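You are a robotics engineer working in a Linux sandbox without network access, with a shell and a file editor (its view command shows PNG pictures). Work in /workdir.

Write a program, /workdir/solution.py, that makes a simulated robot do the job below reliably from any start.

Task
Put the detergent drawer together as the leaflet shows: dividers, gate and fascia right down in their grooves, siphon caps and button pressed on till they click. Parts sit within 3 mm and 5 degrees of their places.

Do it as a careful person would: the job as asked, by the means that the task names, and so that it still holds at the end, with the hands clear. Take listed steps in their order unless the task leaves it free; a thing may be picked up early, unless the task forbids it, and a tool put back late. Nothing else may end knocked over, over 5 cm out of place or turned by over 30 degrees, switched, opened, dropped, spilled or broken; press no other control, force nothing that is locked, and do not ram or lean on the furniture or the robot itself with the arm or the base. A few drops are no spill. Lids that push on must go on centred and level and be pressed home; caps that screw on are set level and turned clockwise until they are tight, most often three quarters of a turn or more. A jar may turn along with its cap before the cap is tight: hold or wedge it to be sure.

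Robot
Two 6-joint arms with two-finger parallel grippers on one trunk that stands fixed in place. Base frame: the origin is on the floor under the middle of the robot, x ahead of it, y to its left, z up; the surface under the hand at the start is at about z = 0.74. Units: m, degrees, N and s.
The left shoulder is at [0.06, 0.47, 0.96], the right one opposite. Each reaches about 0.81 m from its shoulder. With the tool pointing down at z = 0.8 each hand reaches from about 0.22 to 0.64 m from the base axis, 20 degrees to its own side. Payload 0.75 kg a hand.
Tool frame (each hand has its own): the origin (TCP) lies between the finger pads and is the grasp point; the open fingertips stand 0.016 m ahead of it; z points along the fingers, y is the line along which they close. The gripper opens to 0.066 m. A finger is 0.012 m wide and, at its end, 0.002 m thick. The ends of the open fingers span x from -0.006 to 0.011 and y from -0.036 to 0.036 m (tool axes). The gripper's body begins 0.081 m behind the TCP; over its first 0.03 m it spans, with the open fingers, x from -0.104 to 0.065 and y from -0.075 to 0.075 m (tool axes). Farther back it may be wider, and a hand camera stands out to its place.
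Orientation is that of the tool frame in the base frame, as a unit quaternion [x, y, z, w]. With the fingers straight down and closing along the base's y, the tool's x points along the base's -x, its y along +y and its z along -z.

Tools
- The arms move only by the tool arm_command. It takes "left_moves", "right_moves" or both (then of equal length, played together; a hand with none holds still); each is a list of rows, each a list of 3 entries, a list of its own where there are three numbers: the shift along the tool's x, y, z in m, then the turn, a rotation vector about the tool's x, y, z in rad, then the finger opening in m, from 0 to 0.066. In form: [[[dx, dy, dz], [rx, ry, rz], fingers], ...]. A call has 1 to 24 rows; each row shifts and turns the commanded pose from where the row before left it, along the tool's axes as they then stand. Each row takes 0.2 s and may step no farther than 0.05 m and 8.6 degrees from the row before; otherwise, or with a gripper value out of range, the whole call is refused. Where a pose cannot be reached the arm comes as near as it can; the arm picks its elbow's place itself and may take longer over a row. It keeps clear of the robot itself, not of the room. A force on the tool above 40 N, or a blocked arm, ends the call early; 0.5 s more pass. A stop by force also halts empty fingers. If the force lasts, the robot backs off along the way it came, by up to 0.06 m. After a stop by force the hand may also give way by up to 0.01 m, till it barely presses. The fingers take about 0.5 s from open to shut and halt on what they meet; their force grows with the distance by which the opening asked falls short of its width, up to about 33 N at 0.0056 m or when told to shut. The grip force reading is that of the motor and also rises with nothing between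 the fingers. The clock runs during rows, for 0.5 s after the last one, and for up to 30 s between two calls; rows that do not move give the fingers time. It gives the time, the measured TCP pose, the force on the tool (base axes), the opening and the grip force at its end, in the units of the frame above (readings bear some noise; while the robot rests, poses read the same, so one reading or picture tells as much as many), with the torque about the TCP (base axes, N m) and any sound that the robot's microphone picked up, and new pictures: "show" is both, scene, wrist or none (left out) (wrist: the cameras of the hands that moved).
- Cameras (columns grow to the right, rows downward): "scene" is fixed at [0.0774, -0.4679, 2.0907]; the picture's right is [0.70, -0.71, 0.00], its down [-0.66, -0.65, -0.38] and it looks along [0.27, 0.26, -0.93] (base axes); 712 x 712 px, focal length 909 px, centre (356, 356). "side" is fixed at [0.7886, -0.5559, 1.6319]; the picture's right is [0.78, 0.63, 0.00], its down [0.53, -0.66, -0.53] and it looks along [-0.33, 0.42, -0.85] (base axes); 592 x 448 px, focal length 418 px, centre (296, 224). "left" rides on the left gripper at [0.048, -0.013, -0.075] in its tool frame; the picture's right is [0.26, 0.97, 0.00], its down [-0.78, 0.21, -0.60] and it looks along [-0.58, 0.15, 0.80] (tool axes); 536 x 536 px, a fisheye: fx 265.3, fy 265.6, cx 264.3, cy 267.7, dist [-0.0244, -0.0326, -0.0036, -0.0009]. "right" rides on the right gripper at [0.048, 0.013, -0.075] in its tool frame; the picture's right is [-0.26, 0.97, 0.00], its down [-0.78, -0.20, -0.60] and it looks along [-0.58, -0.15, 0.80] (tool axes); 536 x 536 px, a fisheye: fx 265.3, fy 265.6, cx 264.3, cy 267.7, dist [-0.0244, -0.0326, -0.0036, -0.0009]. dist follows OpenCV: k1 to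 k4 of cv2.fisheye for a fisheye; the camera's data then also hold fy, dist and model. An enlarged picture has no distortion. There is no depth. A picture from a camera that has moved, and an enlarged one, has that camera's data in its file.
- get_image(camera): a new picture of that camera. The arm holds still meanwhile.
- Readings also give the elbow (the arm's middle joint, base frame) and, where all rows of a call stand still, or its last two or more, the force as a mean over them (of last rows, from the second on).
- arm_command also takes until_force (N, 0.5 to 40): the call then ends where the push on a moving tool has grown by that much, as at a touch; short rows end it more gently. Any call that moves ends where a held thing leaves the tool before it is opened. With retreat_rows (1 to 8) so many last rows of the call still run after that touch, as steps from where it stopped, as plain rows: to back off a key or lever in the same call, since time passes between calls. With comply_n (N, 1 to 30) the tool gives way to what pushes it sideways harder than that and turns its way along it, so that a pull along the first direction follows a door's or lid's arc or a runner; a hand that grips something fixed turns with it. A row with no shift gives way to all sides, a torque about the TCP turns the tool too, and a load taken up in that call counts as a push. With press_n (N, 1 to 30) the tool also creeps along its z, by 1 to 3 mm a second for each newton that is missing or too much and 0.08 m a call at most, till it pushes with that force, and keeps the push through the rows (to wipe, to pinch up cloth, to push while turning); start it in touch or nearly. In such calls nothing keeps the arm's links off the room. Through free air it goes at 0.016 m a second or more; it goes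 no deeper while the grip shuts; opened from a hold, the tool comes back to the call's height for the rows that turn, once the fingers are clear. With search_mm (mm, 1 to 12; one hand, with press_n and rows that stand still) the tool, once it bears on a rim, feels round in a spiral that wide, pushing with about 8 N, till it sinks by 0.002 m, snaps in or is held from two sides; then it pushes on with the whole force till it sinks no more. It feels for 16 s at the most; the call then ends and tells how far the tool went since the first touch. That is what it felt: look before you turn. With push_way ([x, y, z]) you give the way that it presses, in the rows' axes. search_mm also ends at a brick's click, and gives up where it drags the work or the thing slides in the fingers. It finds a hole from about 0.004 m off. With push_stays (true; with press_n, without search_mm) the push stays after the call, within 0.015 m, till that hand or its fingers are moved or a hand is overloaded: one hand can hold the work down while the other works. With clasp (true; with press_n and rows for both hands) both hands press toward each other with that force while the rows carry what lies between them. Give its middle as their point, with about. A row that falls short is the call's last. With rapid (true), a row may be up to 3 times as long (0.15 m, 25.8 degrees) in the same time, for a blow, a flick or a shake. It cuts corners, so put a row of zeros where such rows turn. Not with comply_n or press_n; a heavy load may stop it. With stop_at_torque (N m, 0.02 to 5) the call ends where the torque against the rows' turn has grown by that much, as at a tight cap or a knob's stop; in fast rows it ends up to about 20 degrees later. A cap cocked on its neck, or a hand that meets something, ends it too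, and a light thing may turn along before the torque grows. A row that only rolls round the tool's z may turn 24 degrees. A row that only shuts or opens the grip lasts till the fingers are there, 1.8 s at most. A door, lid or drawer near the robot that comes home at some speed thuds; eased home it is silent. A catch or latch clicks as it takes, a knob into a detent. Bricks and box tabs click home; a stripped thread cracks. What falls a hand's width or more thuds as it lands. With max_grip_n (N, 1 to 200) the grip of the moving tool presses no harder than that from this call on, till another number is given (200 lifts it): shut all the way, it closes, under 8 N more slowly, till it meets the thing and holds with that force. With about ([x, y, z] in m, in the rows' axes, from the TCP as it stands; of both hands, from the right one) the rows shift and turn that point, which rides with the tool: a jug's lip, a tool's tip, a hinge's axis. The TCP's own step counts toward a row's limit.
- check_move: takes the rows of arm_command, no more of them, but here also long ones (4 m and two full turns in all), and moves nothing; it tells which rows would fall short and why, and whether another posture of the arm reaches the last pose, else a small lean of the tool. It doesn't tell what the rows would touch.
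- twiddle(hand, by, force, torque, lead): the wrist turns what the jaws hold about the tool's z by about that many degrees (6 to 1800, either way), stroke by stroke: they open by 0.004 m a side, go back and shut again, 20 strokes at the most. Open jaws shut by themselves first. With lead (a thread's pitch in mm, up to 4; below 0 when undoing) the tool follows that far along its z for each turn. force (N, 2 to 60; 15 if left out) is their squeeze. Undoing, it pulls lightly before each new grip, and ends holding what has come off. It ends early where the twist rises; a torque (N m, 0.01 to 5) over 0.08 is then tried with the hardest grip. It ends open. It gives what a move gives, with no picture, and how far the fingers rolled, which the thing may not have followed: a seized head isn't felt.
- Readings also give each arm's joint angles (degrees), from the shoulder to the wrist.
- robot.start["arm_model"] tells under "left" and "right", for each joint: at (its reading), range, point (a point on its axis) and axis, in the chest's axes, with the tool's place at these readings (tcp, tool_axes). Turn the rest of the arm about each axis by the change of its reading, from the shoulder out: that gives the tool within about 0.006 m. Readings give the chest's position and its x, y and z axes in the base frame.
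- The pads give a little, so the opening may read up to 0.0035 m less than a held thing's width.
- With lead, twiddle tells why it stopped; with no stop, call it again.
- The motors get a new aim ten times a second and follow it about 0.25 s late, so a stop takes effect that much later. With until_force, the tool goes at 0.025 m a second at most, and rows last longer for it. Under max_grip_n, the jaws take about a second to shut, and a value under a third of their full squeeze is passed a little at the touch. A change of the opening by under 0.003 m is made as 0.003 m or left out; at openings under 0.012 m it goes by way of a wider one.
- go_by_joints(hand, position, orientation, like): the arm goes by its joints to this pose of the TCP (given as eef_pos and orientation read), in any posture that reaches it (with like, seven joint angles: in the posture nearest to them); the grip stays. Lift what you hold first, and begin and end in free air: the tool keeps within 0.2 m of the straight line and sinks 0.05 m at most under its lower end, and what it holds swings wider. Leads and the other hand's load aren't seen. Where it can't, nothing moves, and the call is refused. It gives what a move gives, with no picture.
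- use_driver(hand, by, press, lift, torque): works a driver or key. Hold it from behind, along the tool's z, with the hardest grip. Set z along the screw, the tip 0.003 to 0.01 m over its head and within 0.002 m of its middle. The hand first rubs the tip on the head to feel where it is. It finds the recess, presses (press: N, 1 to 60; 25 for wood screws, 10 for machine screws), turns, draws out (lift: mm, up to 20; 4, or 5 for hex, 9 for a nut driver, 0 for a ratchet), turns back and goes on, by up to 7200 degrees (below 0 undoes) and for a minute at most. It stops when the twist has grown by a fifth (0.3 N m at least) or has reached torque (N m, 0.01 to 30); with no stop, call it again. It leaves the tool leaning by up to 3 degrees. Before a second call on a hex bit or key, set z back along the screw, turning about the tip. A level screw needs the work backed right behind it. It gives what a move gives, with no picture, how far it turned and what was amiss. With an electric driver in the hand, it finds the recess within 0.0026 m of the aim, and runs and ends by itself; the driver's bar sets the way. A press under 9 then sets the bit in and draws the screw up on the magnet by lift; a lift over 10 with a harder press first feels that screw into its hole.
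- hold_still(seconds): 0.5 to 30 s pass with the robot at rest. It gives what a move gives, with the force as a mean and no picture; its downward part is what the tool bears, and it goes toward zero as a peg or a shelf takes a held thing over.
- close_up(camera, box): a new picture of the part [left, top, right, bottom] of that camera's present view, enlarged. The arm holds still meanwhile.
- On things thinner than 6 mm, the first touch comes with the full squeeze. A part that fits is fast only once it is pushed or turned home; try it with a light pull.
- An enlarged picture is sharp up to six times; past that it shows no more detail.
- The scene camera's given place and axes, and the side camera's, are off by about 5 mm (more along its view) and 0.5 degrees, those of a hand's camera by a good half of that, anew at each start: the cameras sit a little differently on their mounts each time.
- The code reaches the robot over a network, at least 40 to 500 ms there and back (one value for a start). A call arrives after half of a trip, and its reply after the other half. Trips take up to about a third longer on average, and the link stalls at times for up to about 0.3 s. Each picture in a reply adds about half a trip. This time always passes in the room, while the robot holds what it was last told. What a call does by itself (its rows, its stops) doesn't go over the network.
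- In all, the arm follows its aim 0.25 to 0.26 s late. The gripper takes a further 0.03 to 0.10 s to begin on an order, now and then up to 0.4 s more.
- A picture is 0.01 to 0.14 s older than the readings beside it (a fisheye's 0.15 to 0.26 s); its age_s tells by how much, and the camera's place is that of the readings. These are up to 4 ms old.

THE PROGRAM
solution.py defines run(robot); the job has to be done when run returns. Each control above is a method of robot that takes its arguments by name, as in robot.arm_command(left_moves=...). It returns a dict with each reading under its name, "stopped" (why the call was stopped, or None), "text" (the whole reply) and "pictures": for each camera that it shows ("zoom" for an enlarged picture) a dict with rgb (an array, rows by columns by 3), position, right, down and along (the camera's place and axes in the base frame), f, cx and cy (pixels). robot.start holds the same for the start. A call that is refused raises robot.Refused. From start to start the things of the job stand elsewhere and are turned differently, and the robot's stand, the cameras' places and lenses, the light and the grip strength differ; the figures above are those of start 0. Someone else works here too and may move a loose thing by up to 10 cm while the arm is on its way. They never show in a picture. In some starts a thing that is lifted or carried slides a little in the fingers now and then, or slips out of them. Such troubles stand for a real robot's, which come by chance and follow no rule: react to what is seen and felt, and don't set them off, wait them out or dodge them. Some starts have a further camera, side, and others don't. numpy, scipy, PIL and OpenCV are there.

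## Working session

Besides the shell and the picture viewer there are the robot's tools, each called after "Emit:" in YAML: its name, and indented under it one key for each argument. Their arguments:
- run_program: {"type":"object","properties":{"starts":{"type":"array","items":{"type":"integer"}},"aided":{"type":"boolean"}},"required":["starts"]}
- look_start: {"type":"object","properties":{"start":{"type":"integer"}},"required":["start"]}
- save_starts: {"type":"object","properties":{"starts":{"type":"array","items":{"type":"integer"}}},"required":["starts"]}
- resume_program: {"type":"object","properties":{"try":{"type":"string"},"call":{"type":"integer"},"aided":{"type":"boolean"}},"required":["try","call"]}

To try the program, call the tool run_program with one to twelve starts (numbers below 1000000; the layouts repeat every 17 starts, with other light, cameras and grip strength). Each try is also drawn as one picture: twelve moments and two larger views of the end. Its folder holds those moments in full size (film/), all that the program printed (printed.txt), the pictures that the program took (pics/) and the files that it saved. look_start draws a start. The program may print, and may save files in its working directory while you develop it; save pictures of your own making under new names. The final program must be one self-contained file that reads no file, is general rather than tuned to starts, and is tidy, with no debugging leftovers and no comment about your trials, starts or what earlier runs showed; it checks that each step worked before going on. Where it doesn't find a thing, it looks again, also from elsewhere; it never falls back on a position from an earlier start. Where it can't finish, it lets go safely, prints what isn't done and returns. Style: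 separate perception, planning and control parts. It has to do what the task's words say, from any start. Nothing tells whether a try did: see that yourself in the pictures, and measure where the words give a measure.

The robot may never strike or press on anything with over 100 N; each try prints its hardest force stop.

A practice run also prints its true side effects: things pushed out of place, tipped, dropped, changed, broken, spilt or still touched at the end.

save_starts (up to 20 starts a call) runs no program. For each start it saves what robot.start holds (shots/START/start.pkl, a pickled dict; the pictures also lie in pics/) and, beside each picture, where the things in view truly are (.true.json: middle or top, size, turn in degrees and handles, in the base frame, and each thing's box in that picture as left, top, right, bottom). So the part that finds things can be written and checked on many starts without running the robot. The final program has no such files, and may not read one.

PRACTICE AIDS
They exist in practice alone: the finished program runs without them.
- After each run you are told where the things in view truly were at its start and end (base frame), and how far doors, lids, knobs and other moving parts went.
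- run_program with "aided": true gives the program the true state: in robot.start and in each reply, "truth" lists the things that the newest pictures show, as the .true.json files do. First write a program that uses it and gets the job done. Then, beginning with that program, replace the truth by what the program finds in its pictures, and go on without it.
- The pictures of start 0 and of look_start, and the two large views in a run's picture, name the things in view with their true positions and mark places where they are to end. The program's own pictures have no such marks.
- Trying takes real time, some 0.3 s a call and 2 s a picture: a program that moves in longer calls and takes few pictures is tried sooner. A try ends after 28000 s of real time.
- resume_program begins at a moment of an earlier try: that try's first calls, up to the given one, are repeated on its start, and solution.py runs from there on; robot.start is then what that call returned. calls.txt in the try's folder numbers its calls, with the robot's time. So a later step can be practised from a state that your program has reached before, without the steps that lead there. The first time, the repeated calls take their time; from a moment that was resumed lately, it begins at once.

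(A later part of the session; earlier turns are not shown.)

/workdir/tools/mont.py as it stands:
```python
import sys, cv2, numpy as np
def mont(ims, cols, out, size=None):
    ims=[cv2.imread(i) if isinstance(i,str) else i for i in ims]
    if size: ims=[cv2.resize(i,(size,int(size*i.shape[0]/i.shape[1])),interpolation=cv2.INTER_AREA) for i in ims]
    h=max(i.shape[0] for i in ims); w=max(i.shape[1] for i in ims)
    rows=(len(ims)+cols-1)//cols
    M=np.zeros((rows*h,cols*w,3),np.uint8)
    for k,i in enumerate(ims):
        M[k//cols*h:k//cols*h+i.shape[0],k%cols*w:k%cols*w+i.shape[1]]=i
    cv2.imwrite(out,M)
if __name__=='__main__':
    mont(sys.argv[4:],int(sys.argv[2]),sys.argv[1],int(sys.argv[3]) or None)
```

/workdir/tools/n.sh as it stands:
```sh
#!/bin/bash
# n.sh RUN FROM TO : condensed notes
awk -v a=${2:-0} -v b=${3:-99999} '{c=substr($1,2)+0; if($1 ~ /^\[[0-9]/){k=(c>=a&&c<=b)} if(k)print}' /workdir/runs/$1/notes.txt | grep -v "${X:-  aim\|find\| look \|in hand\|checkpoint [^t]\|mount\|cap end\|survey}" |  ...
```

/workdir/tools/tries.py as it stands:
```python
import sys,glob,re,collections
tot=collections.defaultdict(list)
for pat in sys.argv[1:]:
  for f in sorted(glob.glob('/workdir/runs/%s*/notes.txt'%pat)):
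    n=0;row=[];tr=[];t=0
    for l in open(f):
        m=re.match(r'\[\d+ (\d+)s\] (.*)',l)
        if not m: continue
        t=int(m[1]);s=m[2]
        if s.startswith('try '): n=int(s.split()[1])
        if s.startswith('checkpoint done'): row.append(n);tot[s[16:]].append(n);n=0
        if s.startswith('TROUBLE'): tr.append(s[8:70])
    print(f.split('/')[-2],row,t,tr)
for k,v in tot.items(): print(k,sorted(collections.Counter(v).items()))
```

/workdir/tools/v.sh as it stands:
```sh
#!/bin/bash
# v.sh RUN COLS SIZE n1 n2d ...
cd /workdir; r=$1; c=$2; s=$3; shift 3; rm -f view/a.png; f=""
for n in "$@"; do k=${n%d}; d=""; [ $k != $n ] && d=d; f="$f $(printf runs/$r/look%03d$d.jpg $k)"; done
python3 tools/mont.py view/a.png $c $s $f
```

Emit:
run_program:
  starts: [159,160,161,162,163,164,165,166]

```text
start 159: the program ran to its end; ended at 1430 s after 651 calls; force stops 0; side effects: none; picture: runs/062_start159/film.png
truly, at the start (base frame, m): detergent drawer middle [0.455, -0.014, 0.764], turned -157.0 degrees; long divider middle [0.521, -0.377, 0.771], turned 84.0 degrees; short divider middle [0.533, 0.214, 0.771], turned -90.0 degrees; short divider middle [0.533, 0.149, 0.771], turned -90.0 degrees; liquid gate middle [0.423, 0.181, 0.776], turned -90.0 degrees; softener cover middle [0.472, -0.316, 0.759], turned -100.0 degrees; drawer fascia middle [0.508, 0.247, 0.784], turned 95.0 degrees; siphon cap middle [0.376, -0.264, 0.757], turned -16.0 degrees; siphon cap middle [0.4, -0.333, 0.757], turned -97.0 degrees; release button middle [0.382, -0.404, 0.757], turned -134.0 degrees; divider board middle [0.483, 0.219, 0.75], turned -90.0 degrees; siphon board middle [0.467, -0.315, 0.751], turned -100.0 degrees
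truly, at the end (base frame, m): detergent drawer middle [0.402, -0.049, 0.764], turned -97.0 degrees; long divider middle [0.402, -0.049, 0.766], turned -97.0 degrees; short divider middle [0.426, -0.09, 0.766], turned -98.0 degrees; short divider middle [0.435, -0.017, 0.766], turned -97.0 degrees; liquid gate middle [0.376, -0.036, 0.771], turned 83.0 degrees; softener cover middle [0.425, -0.091, 0.792], turned -97.0 degrees; drawer fascia middle [0.417, 0.068, 0.775], turned -97.0 degrees; siphon cap middle [0.43, -0.054, 0.766], turned -28.0 degrees; siphon cap middle [0.421, -0.127, 0.766], turned -5.0 degrees; release button middle [0.362, -0.144, 0.785], turned -97.0 degrees
the fascia is not where it was
the fascia is not where it was
the fascia is not where it was
The drawer is put together.

start 160: the program ran to its end; ended at 1048 s after 499 calls; force stops 0; side effects: none; picture: runs/062_start160/film.png
truly, at the start (base frame, m): detergent drawer middle [0.451, -0.022, 0.764], turned 8.0 degrees; long divider middle [0.583, -0.301, 0.771], turned -86.0 degrees; short divider middle [0.516, 0.27, 0.771], turned -78.0 degrees; short divider middle [0.529, 0.206, 0.771], turned -78.0 degrees; liquid gate middle [0.415, 0.215, 0.776], turned -78.0 degrees; softener cover middle [0.513, -0.195, 0.759], turned 88.0 degrees; drawer fascia middle [0.453, 0.326, 0.784], turned -78.0 degrees; siphon cap middle [0.366, -0.212, 0.755], turned -173.0 degrees; siphon cap middle [0.403, -0.278, 0.757], turned 19.0 degrees; release button middle [0.407, -0.35, 0.757], turned 91.0 degrees; divider board middle [0.466, 0.264, 0.75], turned -78.0 degrees; siphon board middle [0.498, -0.307, 0.751], turned -86.0 degrees; yellow t-shirt middle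 [0.725, 0.514, 0.775], its own corners (two of the hem, then the upper outer ends) [[0.73, 0.594, 0.742], [0.748, 0.518, 0.741], [0.627, 0.497, 0.741], [0.798, 0.574, 0.743]], the middle of its top edge [0.672, 0.422, 0.742], 17% lying open
truly, at the end (base frame, m): detergent drawer middle [0.466, -0.04, 0.764], turned -71.0 degrees; long divider middle [0.466, -0.041, 0.766], turned -71.0 degrees; short divider middle [0.505, -0.067, 0.766], turned 110.0 degrees; short divider middle [0.481, 0.003, 0.766], turned 110.0 degrees; liquid gate middle [0.436, -0.04, 0.771], turned -71.0 degrees; softener cover middle [0.505, -0.068, 0.792], turned -71.0 degrees; drawer fascia middle [0.427, 0.071, 0.775], turned -71.0 degrees; siphon cap middle [0.517, -0.102, 0.766], turned 31.0 degrees; siphon cap middle [0.492, -0.032, 0.766], turned 64.0 degrees; release button middle [0.471, -0.143, 0.785], turned -71.0 degrees
The drawer is put together.

start 161: the program ran to its end; ended at 1028 s after 497 calls; force stops 0; side effects: none; picture: runs/062_start161/film.png
truly, at the start (base frame, m): detergent drawer middle [0.449, -0.004, 0.764], turned -99.0 degrees; long divider middle [0.477, -0.29, 0.771], turned -88.0 degrees; short divider middle [0.42, 0.249, 0.771], turned -89.0 degrees; short divider middle [0.421, 0.184, 0.771], turned -89.0 degrees; liquid gate middle [0.31, 0.215, 0.776], turned -89.0 degrees; softener cover middle [0.393, -0.221, 0.759], turned 90.0 degrees; drawer fascia middle [0.369, 0.316, 0.784], turned -89.0 degrees; siphon cap middle [0.295, -0.18, 0.757], turned -47.0 degrees; siphon cap middle [0.296, -0.282, 0.757], turned 143.0 degrees; release button middle [0.404, -0.403, 0.757], turned -68.0 degrees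; divider board middle [0.37, 0.254, 0.75], turned -89.0 degrees; siphon board middle [0.392, -0.293, 0.751], turned -88.0 degrees; drawer leaflet middle [0.679, 0.007, 0.873], turned -92.0 degrees
truly, at the end (base frame, m): detergent drawer middle [0.377, -0.019, 0.764], turned -101.0 degrees; long divider middle [0.377, -0.019, 0.766], turned -101.0 degrees; short divider middle [0.398, -0.062, 0.766], turned 79.0 degrees; short divider middle [0.412, 0.011, 0.766], turned 79.0 degrees; liquid gate middle [0.352, -0.004, 0.771], turned -101.0 degrees; softener cover middle [0.398, -0.062, 0.792], turned -101.0 degrees; drawer fascia middle [0.399, 0.097, 0.775], turned -101.0 degrees; siphon cap middle [0.405, -0.025, 0.766], turned 0.0 degrees; siphon cap middle [0.391, -0.098, 0.766], turned -34.0 degrees; release button middle [0.331, -0.111, 0.785], turned -101.0 degrees
the button is not where it was
The drawer is put together.

start 162: the program ran to its end; ended at 1126 s after 500 calls; force stops 0; side effects: none; picture: runs/062_start162/film.png
truly, at the start (base frame, m): detergent drawer middle [0.43, -0.045, 0.764], turned 8.0 degrees; long divider middle [0.508, -0.289, 0.771], turned -78.0 degrees; short divider middle [0.498, 0.25, 0.771], turned -94.0 degrees; short divider middle [0.494, 0.185, 0.771], turned -94.0 degrees; liquid gate middle [0.386, 0.224, 0.776], turned -94.0 degrees; softener cover middle [0.43, -0.305, 0.759], turned -78.0 degrees; drawer fascia middle [0.419, 0.356, 0.784], turned 152.0 degrees; siphon cap middle [0.33, -0.282, 0.757], turned 70.0 degrees; siphon cap middle [0.299, -0.351, 0.753], turned -148.0 degrees; release button middle [0.334, -0.401, 0.757], turned 134.0 degrees; divider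 board middle [0.449, 0.258, 0.75], turned -94.0 degrees; siphon board middle [0.425, -0.306, 0.751], turned -78.0 degrees; drawer leaflet middle [0.705, 0.06, 0.873], turned -90.0 degrees
truly, at the end (base frame, m): detergent drawer middle [0.371, -0.055, 0.764], turned -91.0 degrees; long divider middle [0.371, -0.055, 0.766], turned -91.0 degrees; short divider middle [0.4, -0.019, 0.766], turned 89.0 degrees; short divider middle [0.399, -0.093, 0.766], turned 89.0 degrees; liquid gate middle [0.343, -0.044, 0.771], turned 89.0 degrees; softener cover middle [0.399, -0.093, 0.792], turned -91.0 degrees; drawer fascia middle [0.373, 0.063, 0.775], turned -91.0 degrees; siphon cap middle [0.397, -0.13, 0.766], turned -75.0 degrees; siphon cap middle [0.399, -0.056, 0.766], turned -177.0 degrees; release button middle [0.341, -0.153, 0.785], turned -91.0 degrees
The drawer is put together.

start 163: the program ran to its end; ended at 792 s after 411 calls; force stops 0; side effects: none; picture: runs/062_start163/film.png
truly, at the start (base frame, m): detergent drawer middle [0.51, 0.023, 0.764], turned -89.0 degrees; long divider middle [0.557, -0.276, 0.771], turned -102.0 degrees; short divider middle [0.539, 0.27, 0.771], turned -90.0 degrees; short divider middle [0.539, 0.205, 0.771], turned -90.0 degrees; liquid gate middle [0.429, 0.238, 0.776], turned -90.0 degrees; softener cover middle [0.478, -0.259, 0.759], turned -102.0 degrees; drawer fascia middle [0.49, 0.338, 0.784], turned -90.0 degrees; siphon cap middle [0.399, -0.202, 0.757], turned 140.0 degrees; siphon cap middle [0.404, -0.243, 0.769], turned -102.0 degrees; release button middle [0.357, -0.31, 0.757], turned -87.0 degrees; siphon board middle [0.473, -0.258, 0.751], turned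 -102.0 degrees; divider board middle [0.489, 0.275, 0.75], turned -90.0 degrees; drawer leaflet middle [0.744, 0.02, 0.873], turned -94.0 degrees
truly, at the end (base frame, m): detergent drawer middle [0.384, 0.018, 0.764], turned -91.0 degrees; long divider middle [0.383, 0.018, 0.766], turned -91.0 degrees; short divider middle [0.411, -0.021, 0.766], turned -91.0 degrees; short divider middle [0.412, 0.054, 0.766], turned -91.0 degrees; liquid gate middle [0.355, 0.028, 0.771], turned 89.0 degrees; softener cover middle [0.411, -0.021, 0.792], turned -91.0 degrees; drawer fascia middle [0.385, 0.136, 0.775], turned -91.0 degrees; siphon cap middle [0.411, -0.058, 0.766], turned -112.0 degrees; siphon cap middle [0.412, 0.016, 0.766], turned -156.0 degrees; release button middle [0.354, -0.081, 0.785], turned -91.0 degrees
The drawer is put together.

start 164: the program ran to its end; ended at 923 s after 457 calls; force stops 0; side effects: none; picture: runs/062_start164/film.png
truly, at the start (base frame, m): detergent drawer middle [0.471, -0.011, 0.764], turned 179.0 degrees; long divider middle [0.592, -0.314, 0.771], turned -90.0 degrees; short divider middle [0.519, 0.193, 0.771], turned -99.0 degrees; short divider middle [0.509, 0.129, 0.771], turned -99.0 degrees; liquid gate middle [0.405, 0.179, 0.776], turned -99.0 degrees; softener cover middle [0.523, -0.445, 0.759], turned 89.0 degrees; drawer fascia middle [0.481, 0.268, 0.784], turned -99.0 degrees; siphon cap middle [0.423, -0.225, 0.757], turned -19.0 degrees; siphon cap middle [0.368, -0.289, 0.757], turned -37.0 degrees; release button middle [0.369, -0.415, 0.757], turned -147.0 degrees; divider board middle [0.471, 0.206, 0.75], turned -99.0 degrees; siphon board middle [0.485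, -0.338, 0.751], turned -90.0 degrees
truly, at the end (base frame, m): detergent drawer middle [0.447, -0.074, 0.764], turned -71.0 degrees; long divider middle [0.447, -0.074, 0.766], turned -71.0 degrees; short divider middle [0.486, -0.101, 0.766], turned 108.0 degrees; short divider middle [0.462, -0.031, 0.766], turned 108.0 degrees; liquid gate middle [0.417, -0.074, 0.771], turned -71.0 degrees; softener cover middle [0.486, -0.102, 0.792], turned -71.0 degrees; drawer fascia middle [0.409, 0.037, 0.775], turned -71.0 degrees; siphon cap middle [0.498, -0.137, 0.766], turned 59.0 degrees; siphon cap middle [0.474, -0.066, 0.766], turned 78.0 degrees; release button middle [0.452, -0.177, 0.785], turned -72.0 degrees
The drawer is put together.

start 165: the program ran to its end; ended at 1044 s after 521 calls; force stops 0; side effects: none; picture: runs/062_start165/film.png
truly, at the start (base frame, m): detergent drawer middle [0.432, -0.045, 0.764], turned -161.0 degrees; long divider middle [0.51, -0.375, 0.771], turned -97.0 degrees; short divider middle [0.455, 0.22, 0.771], turned -96.0 degrees; short divider middle [0.447, 0.155, 0.771], turned -96.0 degrees; liquid gate middle [0.342, 0.199, 0.776], turned -96.0 degrees; softener cover middle [0.431, -0.366, 0.759], turned -97.0 degrees; drawer fascia middle [0.412, 0.292, 0.784], turned -96.0 degrees; siphon cap middle [0.393, -0.259, 0.757], turned -11.0 degrees; siphon cap middle [0.311, -0.288, 0.756], turned 157.0 degrees; release button middle [0.346, -0.475, 0.757], turned -44.0 degrees; divider board middle [0.405, 0.23, 0.75], turned -96.0 degrees; drawer leaflet middle [0.716, -0.056, 0.873], turned -84.0 degrees; siphon board middle [0.426, -0.365, 0.751], turned -97.0 degrees
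truly, at the end (base frame, m): detergent drawer middle [0.365, -0.029, 0.764], turned -94.0 degrees; long divider middle [0.365, -0.029, 0.766], turned -94.0 degrees; short divider middle [0.396, 0.006, 0.766], turned 86.0 degrees; short divider middle [0.391, -0.068, 0.766], turned 86.0 degrees; liquid gate middle [0.338, -0.017, 0.771], turned -93.0 degrees; softener cover middle [0.391, -0.068, 0.792], turned 86.0 degrees; drawer fascia middle [0.373, 0.089, 0.775], turned -94.0 degrees; siphon cap middle [0.393, -0.032, 0.766], turned -55.0 degrees; siphon cap middle [0.388, -0.105, 0.766], turned -68.0 degrees; release button middle [0.331, -0.126, 0.785], turned -94.0 degrees
The drawer is put together.

start 166: the program ran to its end; ended at 1113 s after 564 calls; force stops 0; side effects: none; picture: runs/062_start166/film.png
truly, at the start (base frame, m): detergent drawer middle [0.432, -0.08, 0.764], turned 166.0 degrees; long divider middle [0.524, -0.315, 0.771], turned -91.0 degrees; short divider middle [0.444, 0.247, 0.771], turned -93.0 degrees; short divider middle [0.44, 0.182, 0.771], turned -93.0 degrees; liquid gate middle [0.332, 0.22, 0.776], turned -93.0 degrees; softener cover middle [0.444, -0.314, 0.759], turned -91.0 degrees; drawer fascia middle [0.398, 0.317, 0.784], turned -93.0 degrees; siphon cap middle [0.31, -0.241, 0.754], turned -161.0 degrees; siphon cap middle [0.37, -0.288, 0.757], turned -69.0 degrees; release button middle [0.367, -0.459, 0.748], turned 130.0 degrees; divider board middle [0.394, 0.255, 0.75], turned -93.0 degrees; siphon board middle [0.439, -0.313, 0.751], turned -91.0 degrees
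truly, at the end (base frame, m): detergent drawer middle [0.374, -0.01, 0.764], turned -105.0 degrees; long divider middle [0.374, -0.01, 0.766], turned -105.0 degrees; short divider middle [0.391, -0.054, 0.766], turned 75.0 degrees; short divider middle [0.41, 0.018, 0.766], turned 75.0 degrees; liquid gate middle [0.349, 0.007, 0.771], turned 75.0 degrees; softener cover middle [0.392, -0.053, 0.792], turned 75.0 degrees; drawer fascia middle [0.404, 0.104, 0.775], turned -105.0 degrees; siphon cap middle [0.382, -0.09, 0.766], turned -85.0 degrees; siphon cap middle [0.401, -0.018, 0.766], turned -22.0 degrees; release button middle [0.321, -0.098, 0.785], turned -105.0 degrees
the cover is not where it was
The drawer is put together.
```

```bash
cd /workdir; python3 tools/tries.py 062 | cut -c1-330
```

```text
062_start159 [1, 1, 1, 3, 1, 1, 1, 1, 1] 1427 ['the fascia is not where it was', 'the fascia is not where it was', 'the fascia is not where it was']
062_start160 [1, 1, 1, 1, 1, 1, 1, 1, 1] 1044 []
062_start161 [1, 1, 1, 1, 1, 1, 1, 1, 1] 1025 ['the button is not where it was']
062_start162 [1, 1, 1, 1, 1, 1, 2, 2, 1] 1121 []
062_start163 [1, 1, 1, 1, 1, 1, 1, 1, 1] 790 []
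062_start164 [1, 1, 1, 1, 1, 1, 1, 1, 1] 920 []
062_start165 [1, 1, 1, 1, 1, 1, 1, 1, 1] 1043 []
062_start166 [1, 1, 1, 1, 1, 1, 1, 1, 1] 1111 ['the cover is not where it was']
long divider [(1, 8)]
short divider [(1, 16)]
gate [(1, 7), (3, 1)]
cap [(1, 16)]
cover [(1, 7), (2, 1)]
button [(1, 7), (2, 1)]
fascia [(1, 8)]
```

```bash
cd /workdir; python3 - <<'EOF'
import glob,re
import numpy as np
for r in sorted(glob.glob('/workdir/runs/062*/notes.txt')):
    for l in open(r):
        if '] hangs' in l:
            v=np.array([float(x) for x in re.findall(r'-?\d+\.?\d*',l.split('hangs')[1])]); m,u=v[1:].reshape(2,-1)
            if m[u>0].max(initial=0)>m[u==0].max(initial=0)+3: print(r[-19:-10],l.strip())
EOF
for s in 159 161 166; do echo == $s; grep -B7 "TROUBLE" runs/062_start$s/notes.txt | grep -v "find\|survey\|checkpoint" | sed 's/np.float64//g; s/  */ /g' | cut -c1-170; done; echo == 153; grep -B5 "TROUBLE" runs/057_start153/notes.txt | cut -c1-170
```

```text
== 159
[99 227s] gripped [ 0.14 -0.05 -0.57] 0.0024
[104 236s] look 25 [ 0.21 -0.56 0.83 -0.22 -0.08 -0.16] drawe:0.78 sipho:0.67 divid:0.77 long :0.54 short:0.52
[104 236s] slid to [0.42 0.02] 173.87753984181458
[104 236s] next short divider -3.6 -3.6 best -2.1
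[108 251s] look 26 [ 0.45 4.13 -0.03 0.18 -0.14 -0.5 ] divid:0.63 fasci:0.00 short:0.43
[108 251s] next short divider None -inf best -inf
[112 271s] look 27 [-0.18 -2.24 -0.34 0.17 0.17 -0.34] drawe:0.69 divid:0.66 gate:0.51 long :0.56 fasci:0.08 short:0.22
[112 271s] TROUBLE the fascia is not where it was
--
[120 278s] next short divider None -inf best -inf
[123 317s] look 28 [-0.01 1.46 -0.12 0.07 0.04 0.16] drawe:0.74 long :0.67 divid:0.76 gate:0.49 fasci:0.31
[123 317s] faces [0.31 0.37] -0.03 0.0
[123 317s] take fascia left -1.5 lean 10.0 [-6. 1.6 71.29] 0.012 0.013000000000000001
[128 330s] look 29 [-0.37 -2.22 -0.12 -0.04 0.1 0.18] divid:0.62 gate:0.54 fasci:0.23
[128 330s] TROUBLE the fascia is not where it was
--
[143 340s] next short divider None -inf best -inf
[146 381s] look 30 [-0.11 0.74 -0.14 0.02 0.05 0.06] drawe:0.77 long :0.75 divid:0.77 gate:0.51 fasci:0.31
[146 381s] faces [0.31 0.37] -0.02 0.0
[146 381s] take fascia left -2.43 lean 9.0 [-6. 3.95 70.56] 0.012 0.013000000000000001
[151 394s] look 31 [-0.13 -0.21 -0.21 0.34 0.06 0.15] divid:0.61 gate:0.54 fasci:0.07 short:0.29
[151 394s] TROUBLE the fascia is not where it was
== 161
[369 782s] aim [ 0.42 0.85 -0.03 0.27 0.06 0.3 ] [ 1.3 -0.9 1.6]
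[370 784s] gripped [-0.54 0.68 -0.37] 0.0026
[376 795s] look 99 [ 1.11 0.39 -0.41 0.22 0.19 0.01] drawe:0.69 divid:0.78 cover:0.69 gate:0.47 long :0.25
[376 795s] slid to [ 0.37 -0.01] -100.51717051502078
[376 795s] next button -3.0 -3.0 best -2.8
[381 817s] look 100 [-0.17 0.29 1.82 0.05 0.2 -0.21] sipho:0.49 butto:0.01
[382 817s] look 101 [ 0.15 -0.45 -0.33 -0.14 0.06 0.08] sipho:0.76 butto:0.01
[382 817s] TROUBLE the button is not where it was
== 166
[361 733s] SOUND ['heard: snap']
[361 733s] pressed 9 0.0 [ 0.94 1.51 -5.4 ] [-0.91 -1.27 9.96] proud -0.1
[365 737s] look 98 [-0.05 -0.16 -0.23 -0.11 -0.03 0.03] drawe:0.71 sipho:0.78 divid:0.47 gate:0.52 cap:0.54 cap:0.35 long :0.48 short:0.54 short:0.48
[365 737s] off seat cap 0.35 [-0.11 0.07 0.49] 0.5277680437942543
[365 737s] next cover -2.2 -2.2 best -1.9
[370 757s] look 99 [ 0.59 -0.06 -0.65 0.17 0.33 -0.07] sipho:0.72 cover:0.22 butto:0.53
[370 757s] TROUBLE the cover is not where it was
== 153
[325 683s] checkpoint done cap
[325 683s] next cover -1.9 -1.9 best -1.9
[330 703s] look 96 [-0.52  1.14  0.15  0.08  0.24  0.3 ] drawe:0.54 sipho:0.77 cover:0.35 cap:0.62 long :0.48
[330 703s] take cover right -1.94 lean 30.0 [-8.17  0.   24.56] 0.0056 0.013000000000000001
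[334 711s] look 97 [ 1.    1.8   0.8   0.71 -0.4   0.29] sipho:0.72 cover:0.25
[334 711s] TROUBLE the cover is not where it was
```

```bash
cd /workdir && tools/v.sh 062_start159 3 540 26 27 28 29 30 31; X='  aim\|in hand\|checkpoint [^t]\|mount\|cap end\|survey\| look \|find [^fs]\|find sip' tools/n.sh 062_start159 104 230 | head -60;  grep "find fascia" runs/062_start159/notes.txt | head -1
```

```text
[104 236s] slid to [0.42 0.02] 173.877
[104 236s] next short divider -3.6 -3.6 best -2.1
[108 251s] next short divider None -inf best -inf
[112 271s] TROUBLE the fascia is not where it was
[112 271s] checkpoint trouble
[120 278s] find fascia 0.37 [0.5 0.22 0.78] [ 0.02 -0. 1. ]
[120 278s] strays fascia [21.06 19. 18.37 17.95 17.26 16.94 16.64 16.45 16.24 16.04]
[120 278s] find fascia 0.47 [0.38 0.04 0.8 ] [-0.91 0.02 0.42]
[120 278s] own 0.38 0.04
[120 278s] find short divider 0.32 [0.52 0.2 0.77] [0.03 0.06 1. ]
[120 278s] next short divider None -inf best -inf
[123 317s] faces [0.31 0.37] -0.03 0.0
[123 317s] take fascia left -1.5 lean 10.0 [-6. 1.6 71.29] 0.012 0.013
[128 330s] TROUBLE the fascia is not where it was
[128 330s] checkpoint trouble
[143 340s] find fascia 0.34 [0.5 0.22 0.78] [ 0.03 -0.08 1. ]
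[143 340s] strays fascia [17.17 15.42 14.93 14.64 14.4 14.17 14.01 13.84 13.61 13.46]
[143 340s] find fascia 0.02 [0.37 0.01 0.84] [0.03 0.74 0.67]
[143 340s] own 0.35 0.0
[143 340s] find short divider 0.3 [0.53 0.2 0.77] [-0. 0.08 1. ]
[143 340s] next short divider None -inf best -inf
[146 381s] faces [0.31 0.37] -0.02 0.0
[146 381s] take fascia left -2.43 lean 9.0 [-6. 3.95 70.56] 0.012 0.013
[151 394s] TROUBLE the fascia is not where it was
[151 394s] checkpoint trouble
[166 403s] find fascia 0.34 [0.5 0.22 0.78] [ 0.03 -0.08 1. ]
[166 403s] strays fascia [17.46 15.6 15.06 14.68 14.47 14.28 13.99 13.84 13.69 13.52]
[166 403s] find fascia 0.03 [0.38 0.01 0.8 ] [-0.92 0.38 0.01]
[166 403s] own 0.33 0.0
[166 403s] find short divider 0.29 [0.53 0.2 0.77] [-0. 0.07 1. ]
[166 403s] next short divider None -inf best -inf
[169 444s] faces [0.34 0.37] -0.01 0.0
[169 444s] take fascia left -2.32 lean 25.0 [-6. 0.38 71.42] 0.012 0.013
[174 458s] faces [0.38 0.36] -0.03 0.01
[174 458s] lies otherwise
[175 462s] next short divider None -inf best -inf
[179 479s] faces [0.41 0.47] -0.01 0.02
[179 479s] take fascia left -3.91 lean 23.0 [-6. 3.95 70.56] 0.012 0.013
[183 487s] faces [0.36 0.37] 0.01 0.01
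[185 490s] faces [0.38 0.38] 0.02 0.03
[189 499s] gripped [-1.11 -0.06 0.05] 0.013
[191 501s] hangs 29 [100. 0. 0. -0. 0. -0. 0. 1. 1. 1. 1. 1.]
[193 505s] hangs 42 [91. -0. 0. -0. -0. -0. 0. 1. 1. 1. 1. 1.]
[195 505s] faces [0.7 0.55] 0.17 0.05
[195 505s] set down at [0.5 0.37 0.74] [0. 0. 1.]
[199 520s] faces [0.62 0.57] 0.11 0.22
[205 530s] faces [0.73 0.7 ] 0.09 0.25
[205 530s] next short divider -1.7 -1.7 best -1.5
[210 546s] faces [0.69 0.41] 0.13 0.25
[210 546s] take short divider left -1.25 lean 15.0 [-4.52 0. 41.04] 0.003 0.013
[218 562s] gripped [-1.38 3.55 -1.32] 0.001
[220 564s] hangs 18 [116. 69. 59. 60. 76. 0. 1. 1. 1. 0.]
[222 567s] hangs 38 [110. 30. 0. 0. 31. 0. 1. 1. 1. 1.]
[227 582s] rel [-0.68 -6.54 27.82 -0.51 -6.31 32.76] 16.8
[227 582s] try 1 [ 0. 26.5 0. ] False
[229 586s] rel [-2.35 -8.35 6.27 -2.42 -8.16 10.76] 4.0
[19 19s] find fascia 0.59 [0.5  0.25 0.78] [-0.  0.  1.]
```

View /workdir/view/a.png

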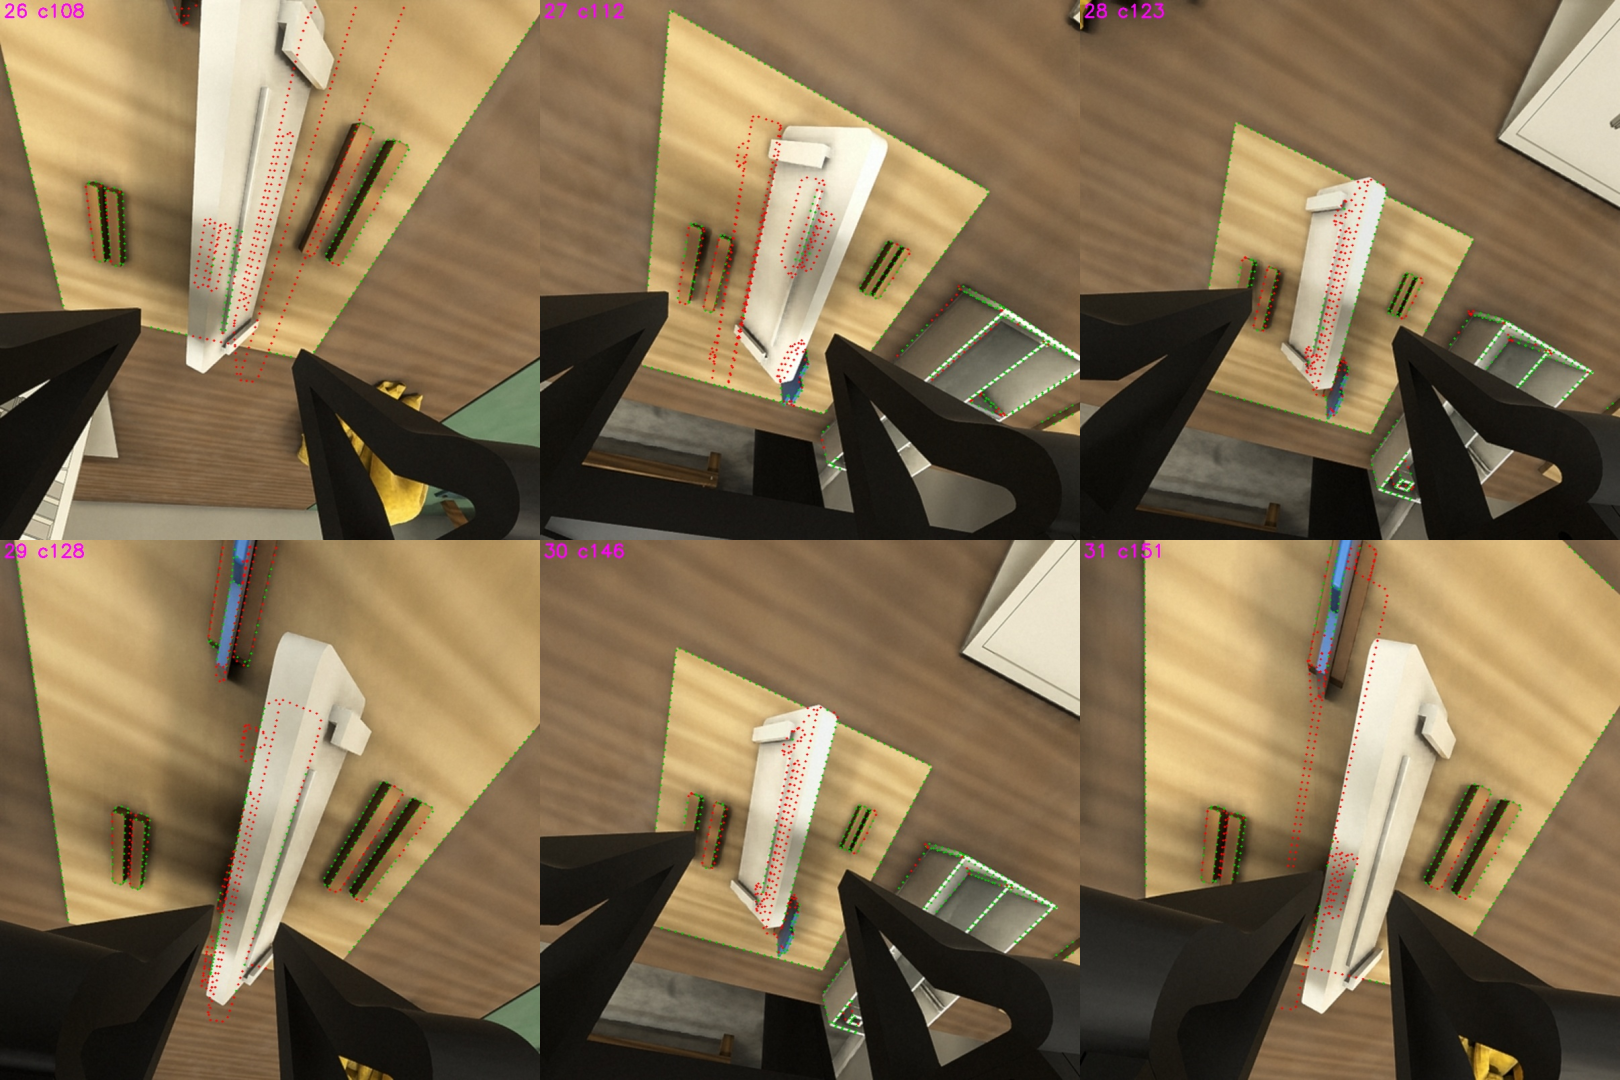

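```bash
cd /workdir && X='find\|in hand\|checkpoint [^t]\|mount\|cap end\|survey' tools/n.sh 062_start159 48 104 | grep -v "rel\|aim" | head -40
```

```text
[48 103s] look 8 [-0.18 -0.21 -0. -0.07 -0.08 0.06] drawe:0.74 divid:0.77 long :0.63
[48 103s] down 0.000
[50 108s] look 9 [-0.48 0.21 0.02 0.1 0.08 0.06] drawe:0.72 divid:0.74 long :0.59
[53 113s] look 10 [-0.02 0.01 0.03 0.1 0.03 -0.05] drawe:0.72 divid:0.74 long :0.63
[53 113s] off seat long divider 0.63 [0. 0.13 0.09] 0.117
[53 113s] next short divider -3.1 -3.0 best -1.1
[58 131s] look 11 [-6.07 10.67 -7.67 -1.9 2.12 -0.21] drawe:0.86 divid:0.82 gate:0.54 fasci:0.73 short:0.64 short:0.74
[58 131s] faces [0.73 0.54] 0.08 0.0
[58 131s] take short divider left -3.66 lean 31.0 [-5.92 0. 39.66] 0.003 0.013
[61 136s] look 12 [-0.66 -0.04 0.02 -0.2 0.2 -0.03] drawe:0.72 divid:0.79 fasci:0.48 short:0.81 short:0.64
[61 136s] faces [0.48 0.26] 0.14 0.08
[63 139s] look 13 [-0.43 -0.68 0.61 -0.31 0.11 -0.03] drawe:0.76 divid:0.74 fasci:0.48 short:0.80 short:0.56
[63 139s] faces [0.48 0.28] 0.12 0.22
[65 144s] gripped [-1.68 0.29 -0.36] 0.001
[67 146s] hangs 19 [48. 27. 20. 33. 0. 1. 1. 1.]
[69 149s] hangs 38 [54. 33. 27. 0. 0. 1. 1. 1.]
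[71 149s] look 14 [ 0.36 -2.37 -1.16 0.77 -0.05 -0.22] drawe:0.79 divid:0.78 fasci:0.04 short:0.07 short:0.56
[74 163s] look 15 [ 0.68 0.76 2.42 0.03 -0.59 -0.19] drawe:0.76 sipho:0.69 short:0.76
[74 163s] try 1 [ 0. -26.5 0. ] False
[76 167s] look 16 [ 0.15 0.38 -0.02 0.11 -0. 0.08] drawe:0.75 sipho:0.75 short:0.66
[78 170s] look 17 [ 0.06 0.16 0.28 -0.02 -0.06 0.02] drawe:0.75 sipho:0.78 short:0.65
[80 173s] look 18 [ 0.19 -0.02 0.22 0.12 -0.01 -0.01] drawe:0.74 sipho:0.78 cover:0.76 short:0.61
[82 175s] look 19 [-0.07 0.1 0.12 -0.01 0.04 0.08] drawe:0.75 sipho:0.79 cover:0.75 short:0.57
[82 175s] down 0.000
[84 180s] look 20 [-1.03 0.06 -0.44 -0.27 -0.11 0.21] drawe:0.74 sipho:0.82 short:0.60
[87 185s] look 21 [ 0.37 -1.18 0.22 -0.07 0.07 -0.07] drawe:0.72 sipho:0.78 divid:0.41 cover:0.80 long :0.44 short:0.67
[87 185s] off seat short divider 0.67 [0.3 0.02 1.83] 1.908
[87 185s] next short divider None -inf best -2.1
[87 185s] station [0.42 0.02] 173 -3.5 -3.5
[92 214s] look 22 [-1.7 2.32 -0.45 -0.11 0.17 0.25] drawe:0.76 sipho:0.63 divid:0.72 cover:0.63 long :0.50 short:0.50
[92 214s] slide to [0.42 0.02] 173.439 4
[92 214s] take drawer right -8.55 lean 0.0 [72.2 56.5 46. ] 0.003 0.013
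[95 219s] look 23 [-0.16 -1.27 0.75 -0.33 -0.25 0.13] drawe:0.74 sipho:0.61 long :0.50
[97 223s] look 24 [-0.01 -0.04 0.28 0.05 -0.03 -0.03] drawe:0.74 sipho:0.68 long :0.52
[99 227s] gripped [ 0.14 -0.05 -0.57] 0.002
[104 236s] look 25 [ 0.21 -0.56 0.83 -0.22 -0.08 -0.16] drawe:0.78 sipho:0.67 divid:0.77 long :0.54 short:0.52
[104 236s] slid to [0.42 0.02] 173.877
[104 236s] next short divider -3.6 -3.6 best -2.1
```

```bash
cd /workdir && ls && wc -l src/*.py && cat tools/final.py && ls runs | tail -20 && df -h /workdir | tail -1
```

```text
exp
pics
runs
shots
solution.py
src
start0
tools
view
    10 src/00_head.py
    50 src/05_dev.py
   139 src/10_geometry.py
    72 src/20_kinematics.py
   184 src/25_shapes.py
   123 src/27_gripper.py
   410 src/30_edges.py
    64 src/35_calibration.py
   107 src/40_cameras.py
   564 src/45_survey.py
   305 src/47_world.py
   251 src/50_planning.py
   479 src/55_stations.py
   162 src/60_arm.py
   499 src/70_job.py
  3419 total
"""builds the clean program: final.py [out]"""
import glob,re,sys,ast,os
parts=[]
for f in sorted(glob.glob('/workdir/src/*.py')):
    text=''.join(l for l in open(f) if not l.rstrip().endswith('#DEV')).strip('\n')
    if text: parts.append(text)
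parts.append('def run(robot):\n    Job(robot).run()')
s='\n\n\n'.join(parts)+'\n'
s=s.replace('backdrop = fit(','fit(').replace('carry_on','assemble')
assert not re.search(r'\b(note|show|checkpoint|_dev)\(|DEV',s)
ast.parse(s)
open(sys.argv[1] if len(sys.argv)>1 else '/workdir/solution.py','w').write(s)
print(len(s.splitlines()),'lines;',sum(len(l)>120 for l in s.splitlines()),'over 120')
057_start147
057_start152
057_start153
057_start154
057_start155
057_start156
057_start157
057_start158
058_start158
059_start158
060_start158
061_start158
062_start159
062_start160
062_start161
062_start162
062_start163
062_start164
062_start165
062_start166
/dev/vda        252G   20G   62G  24% /
```

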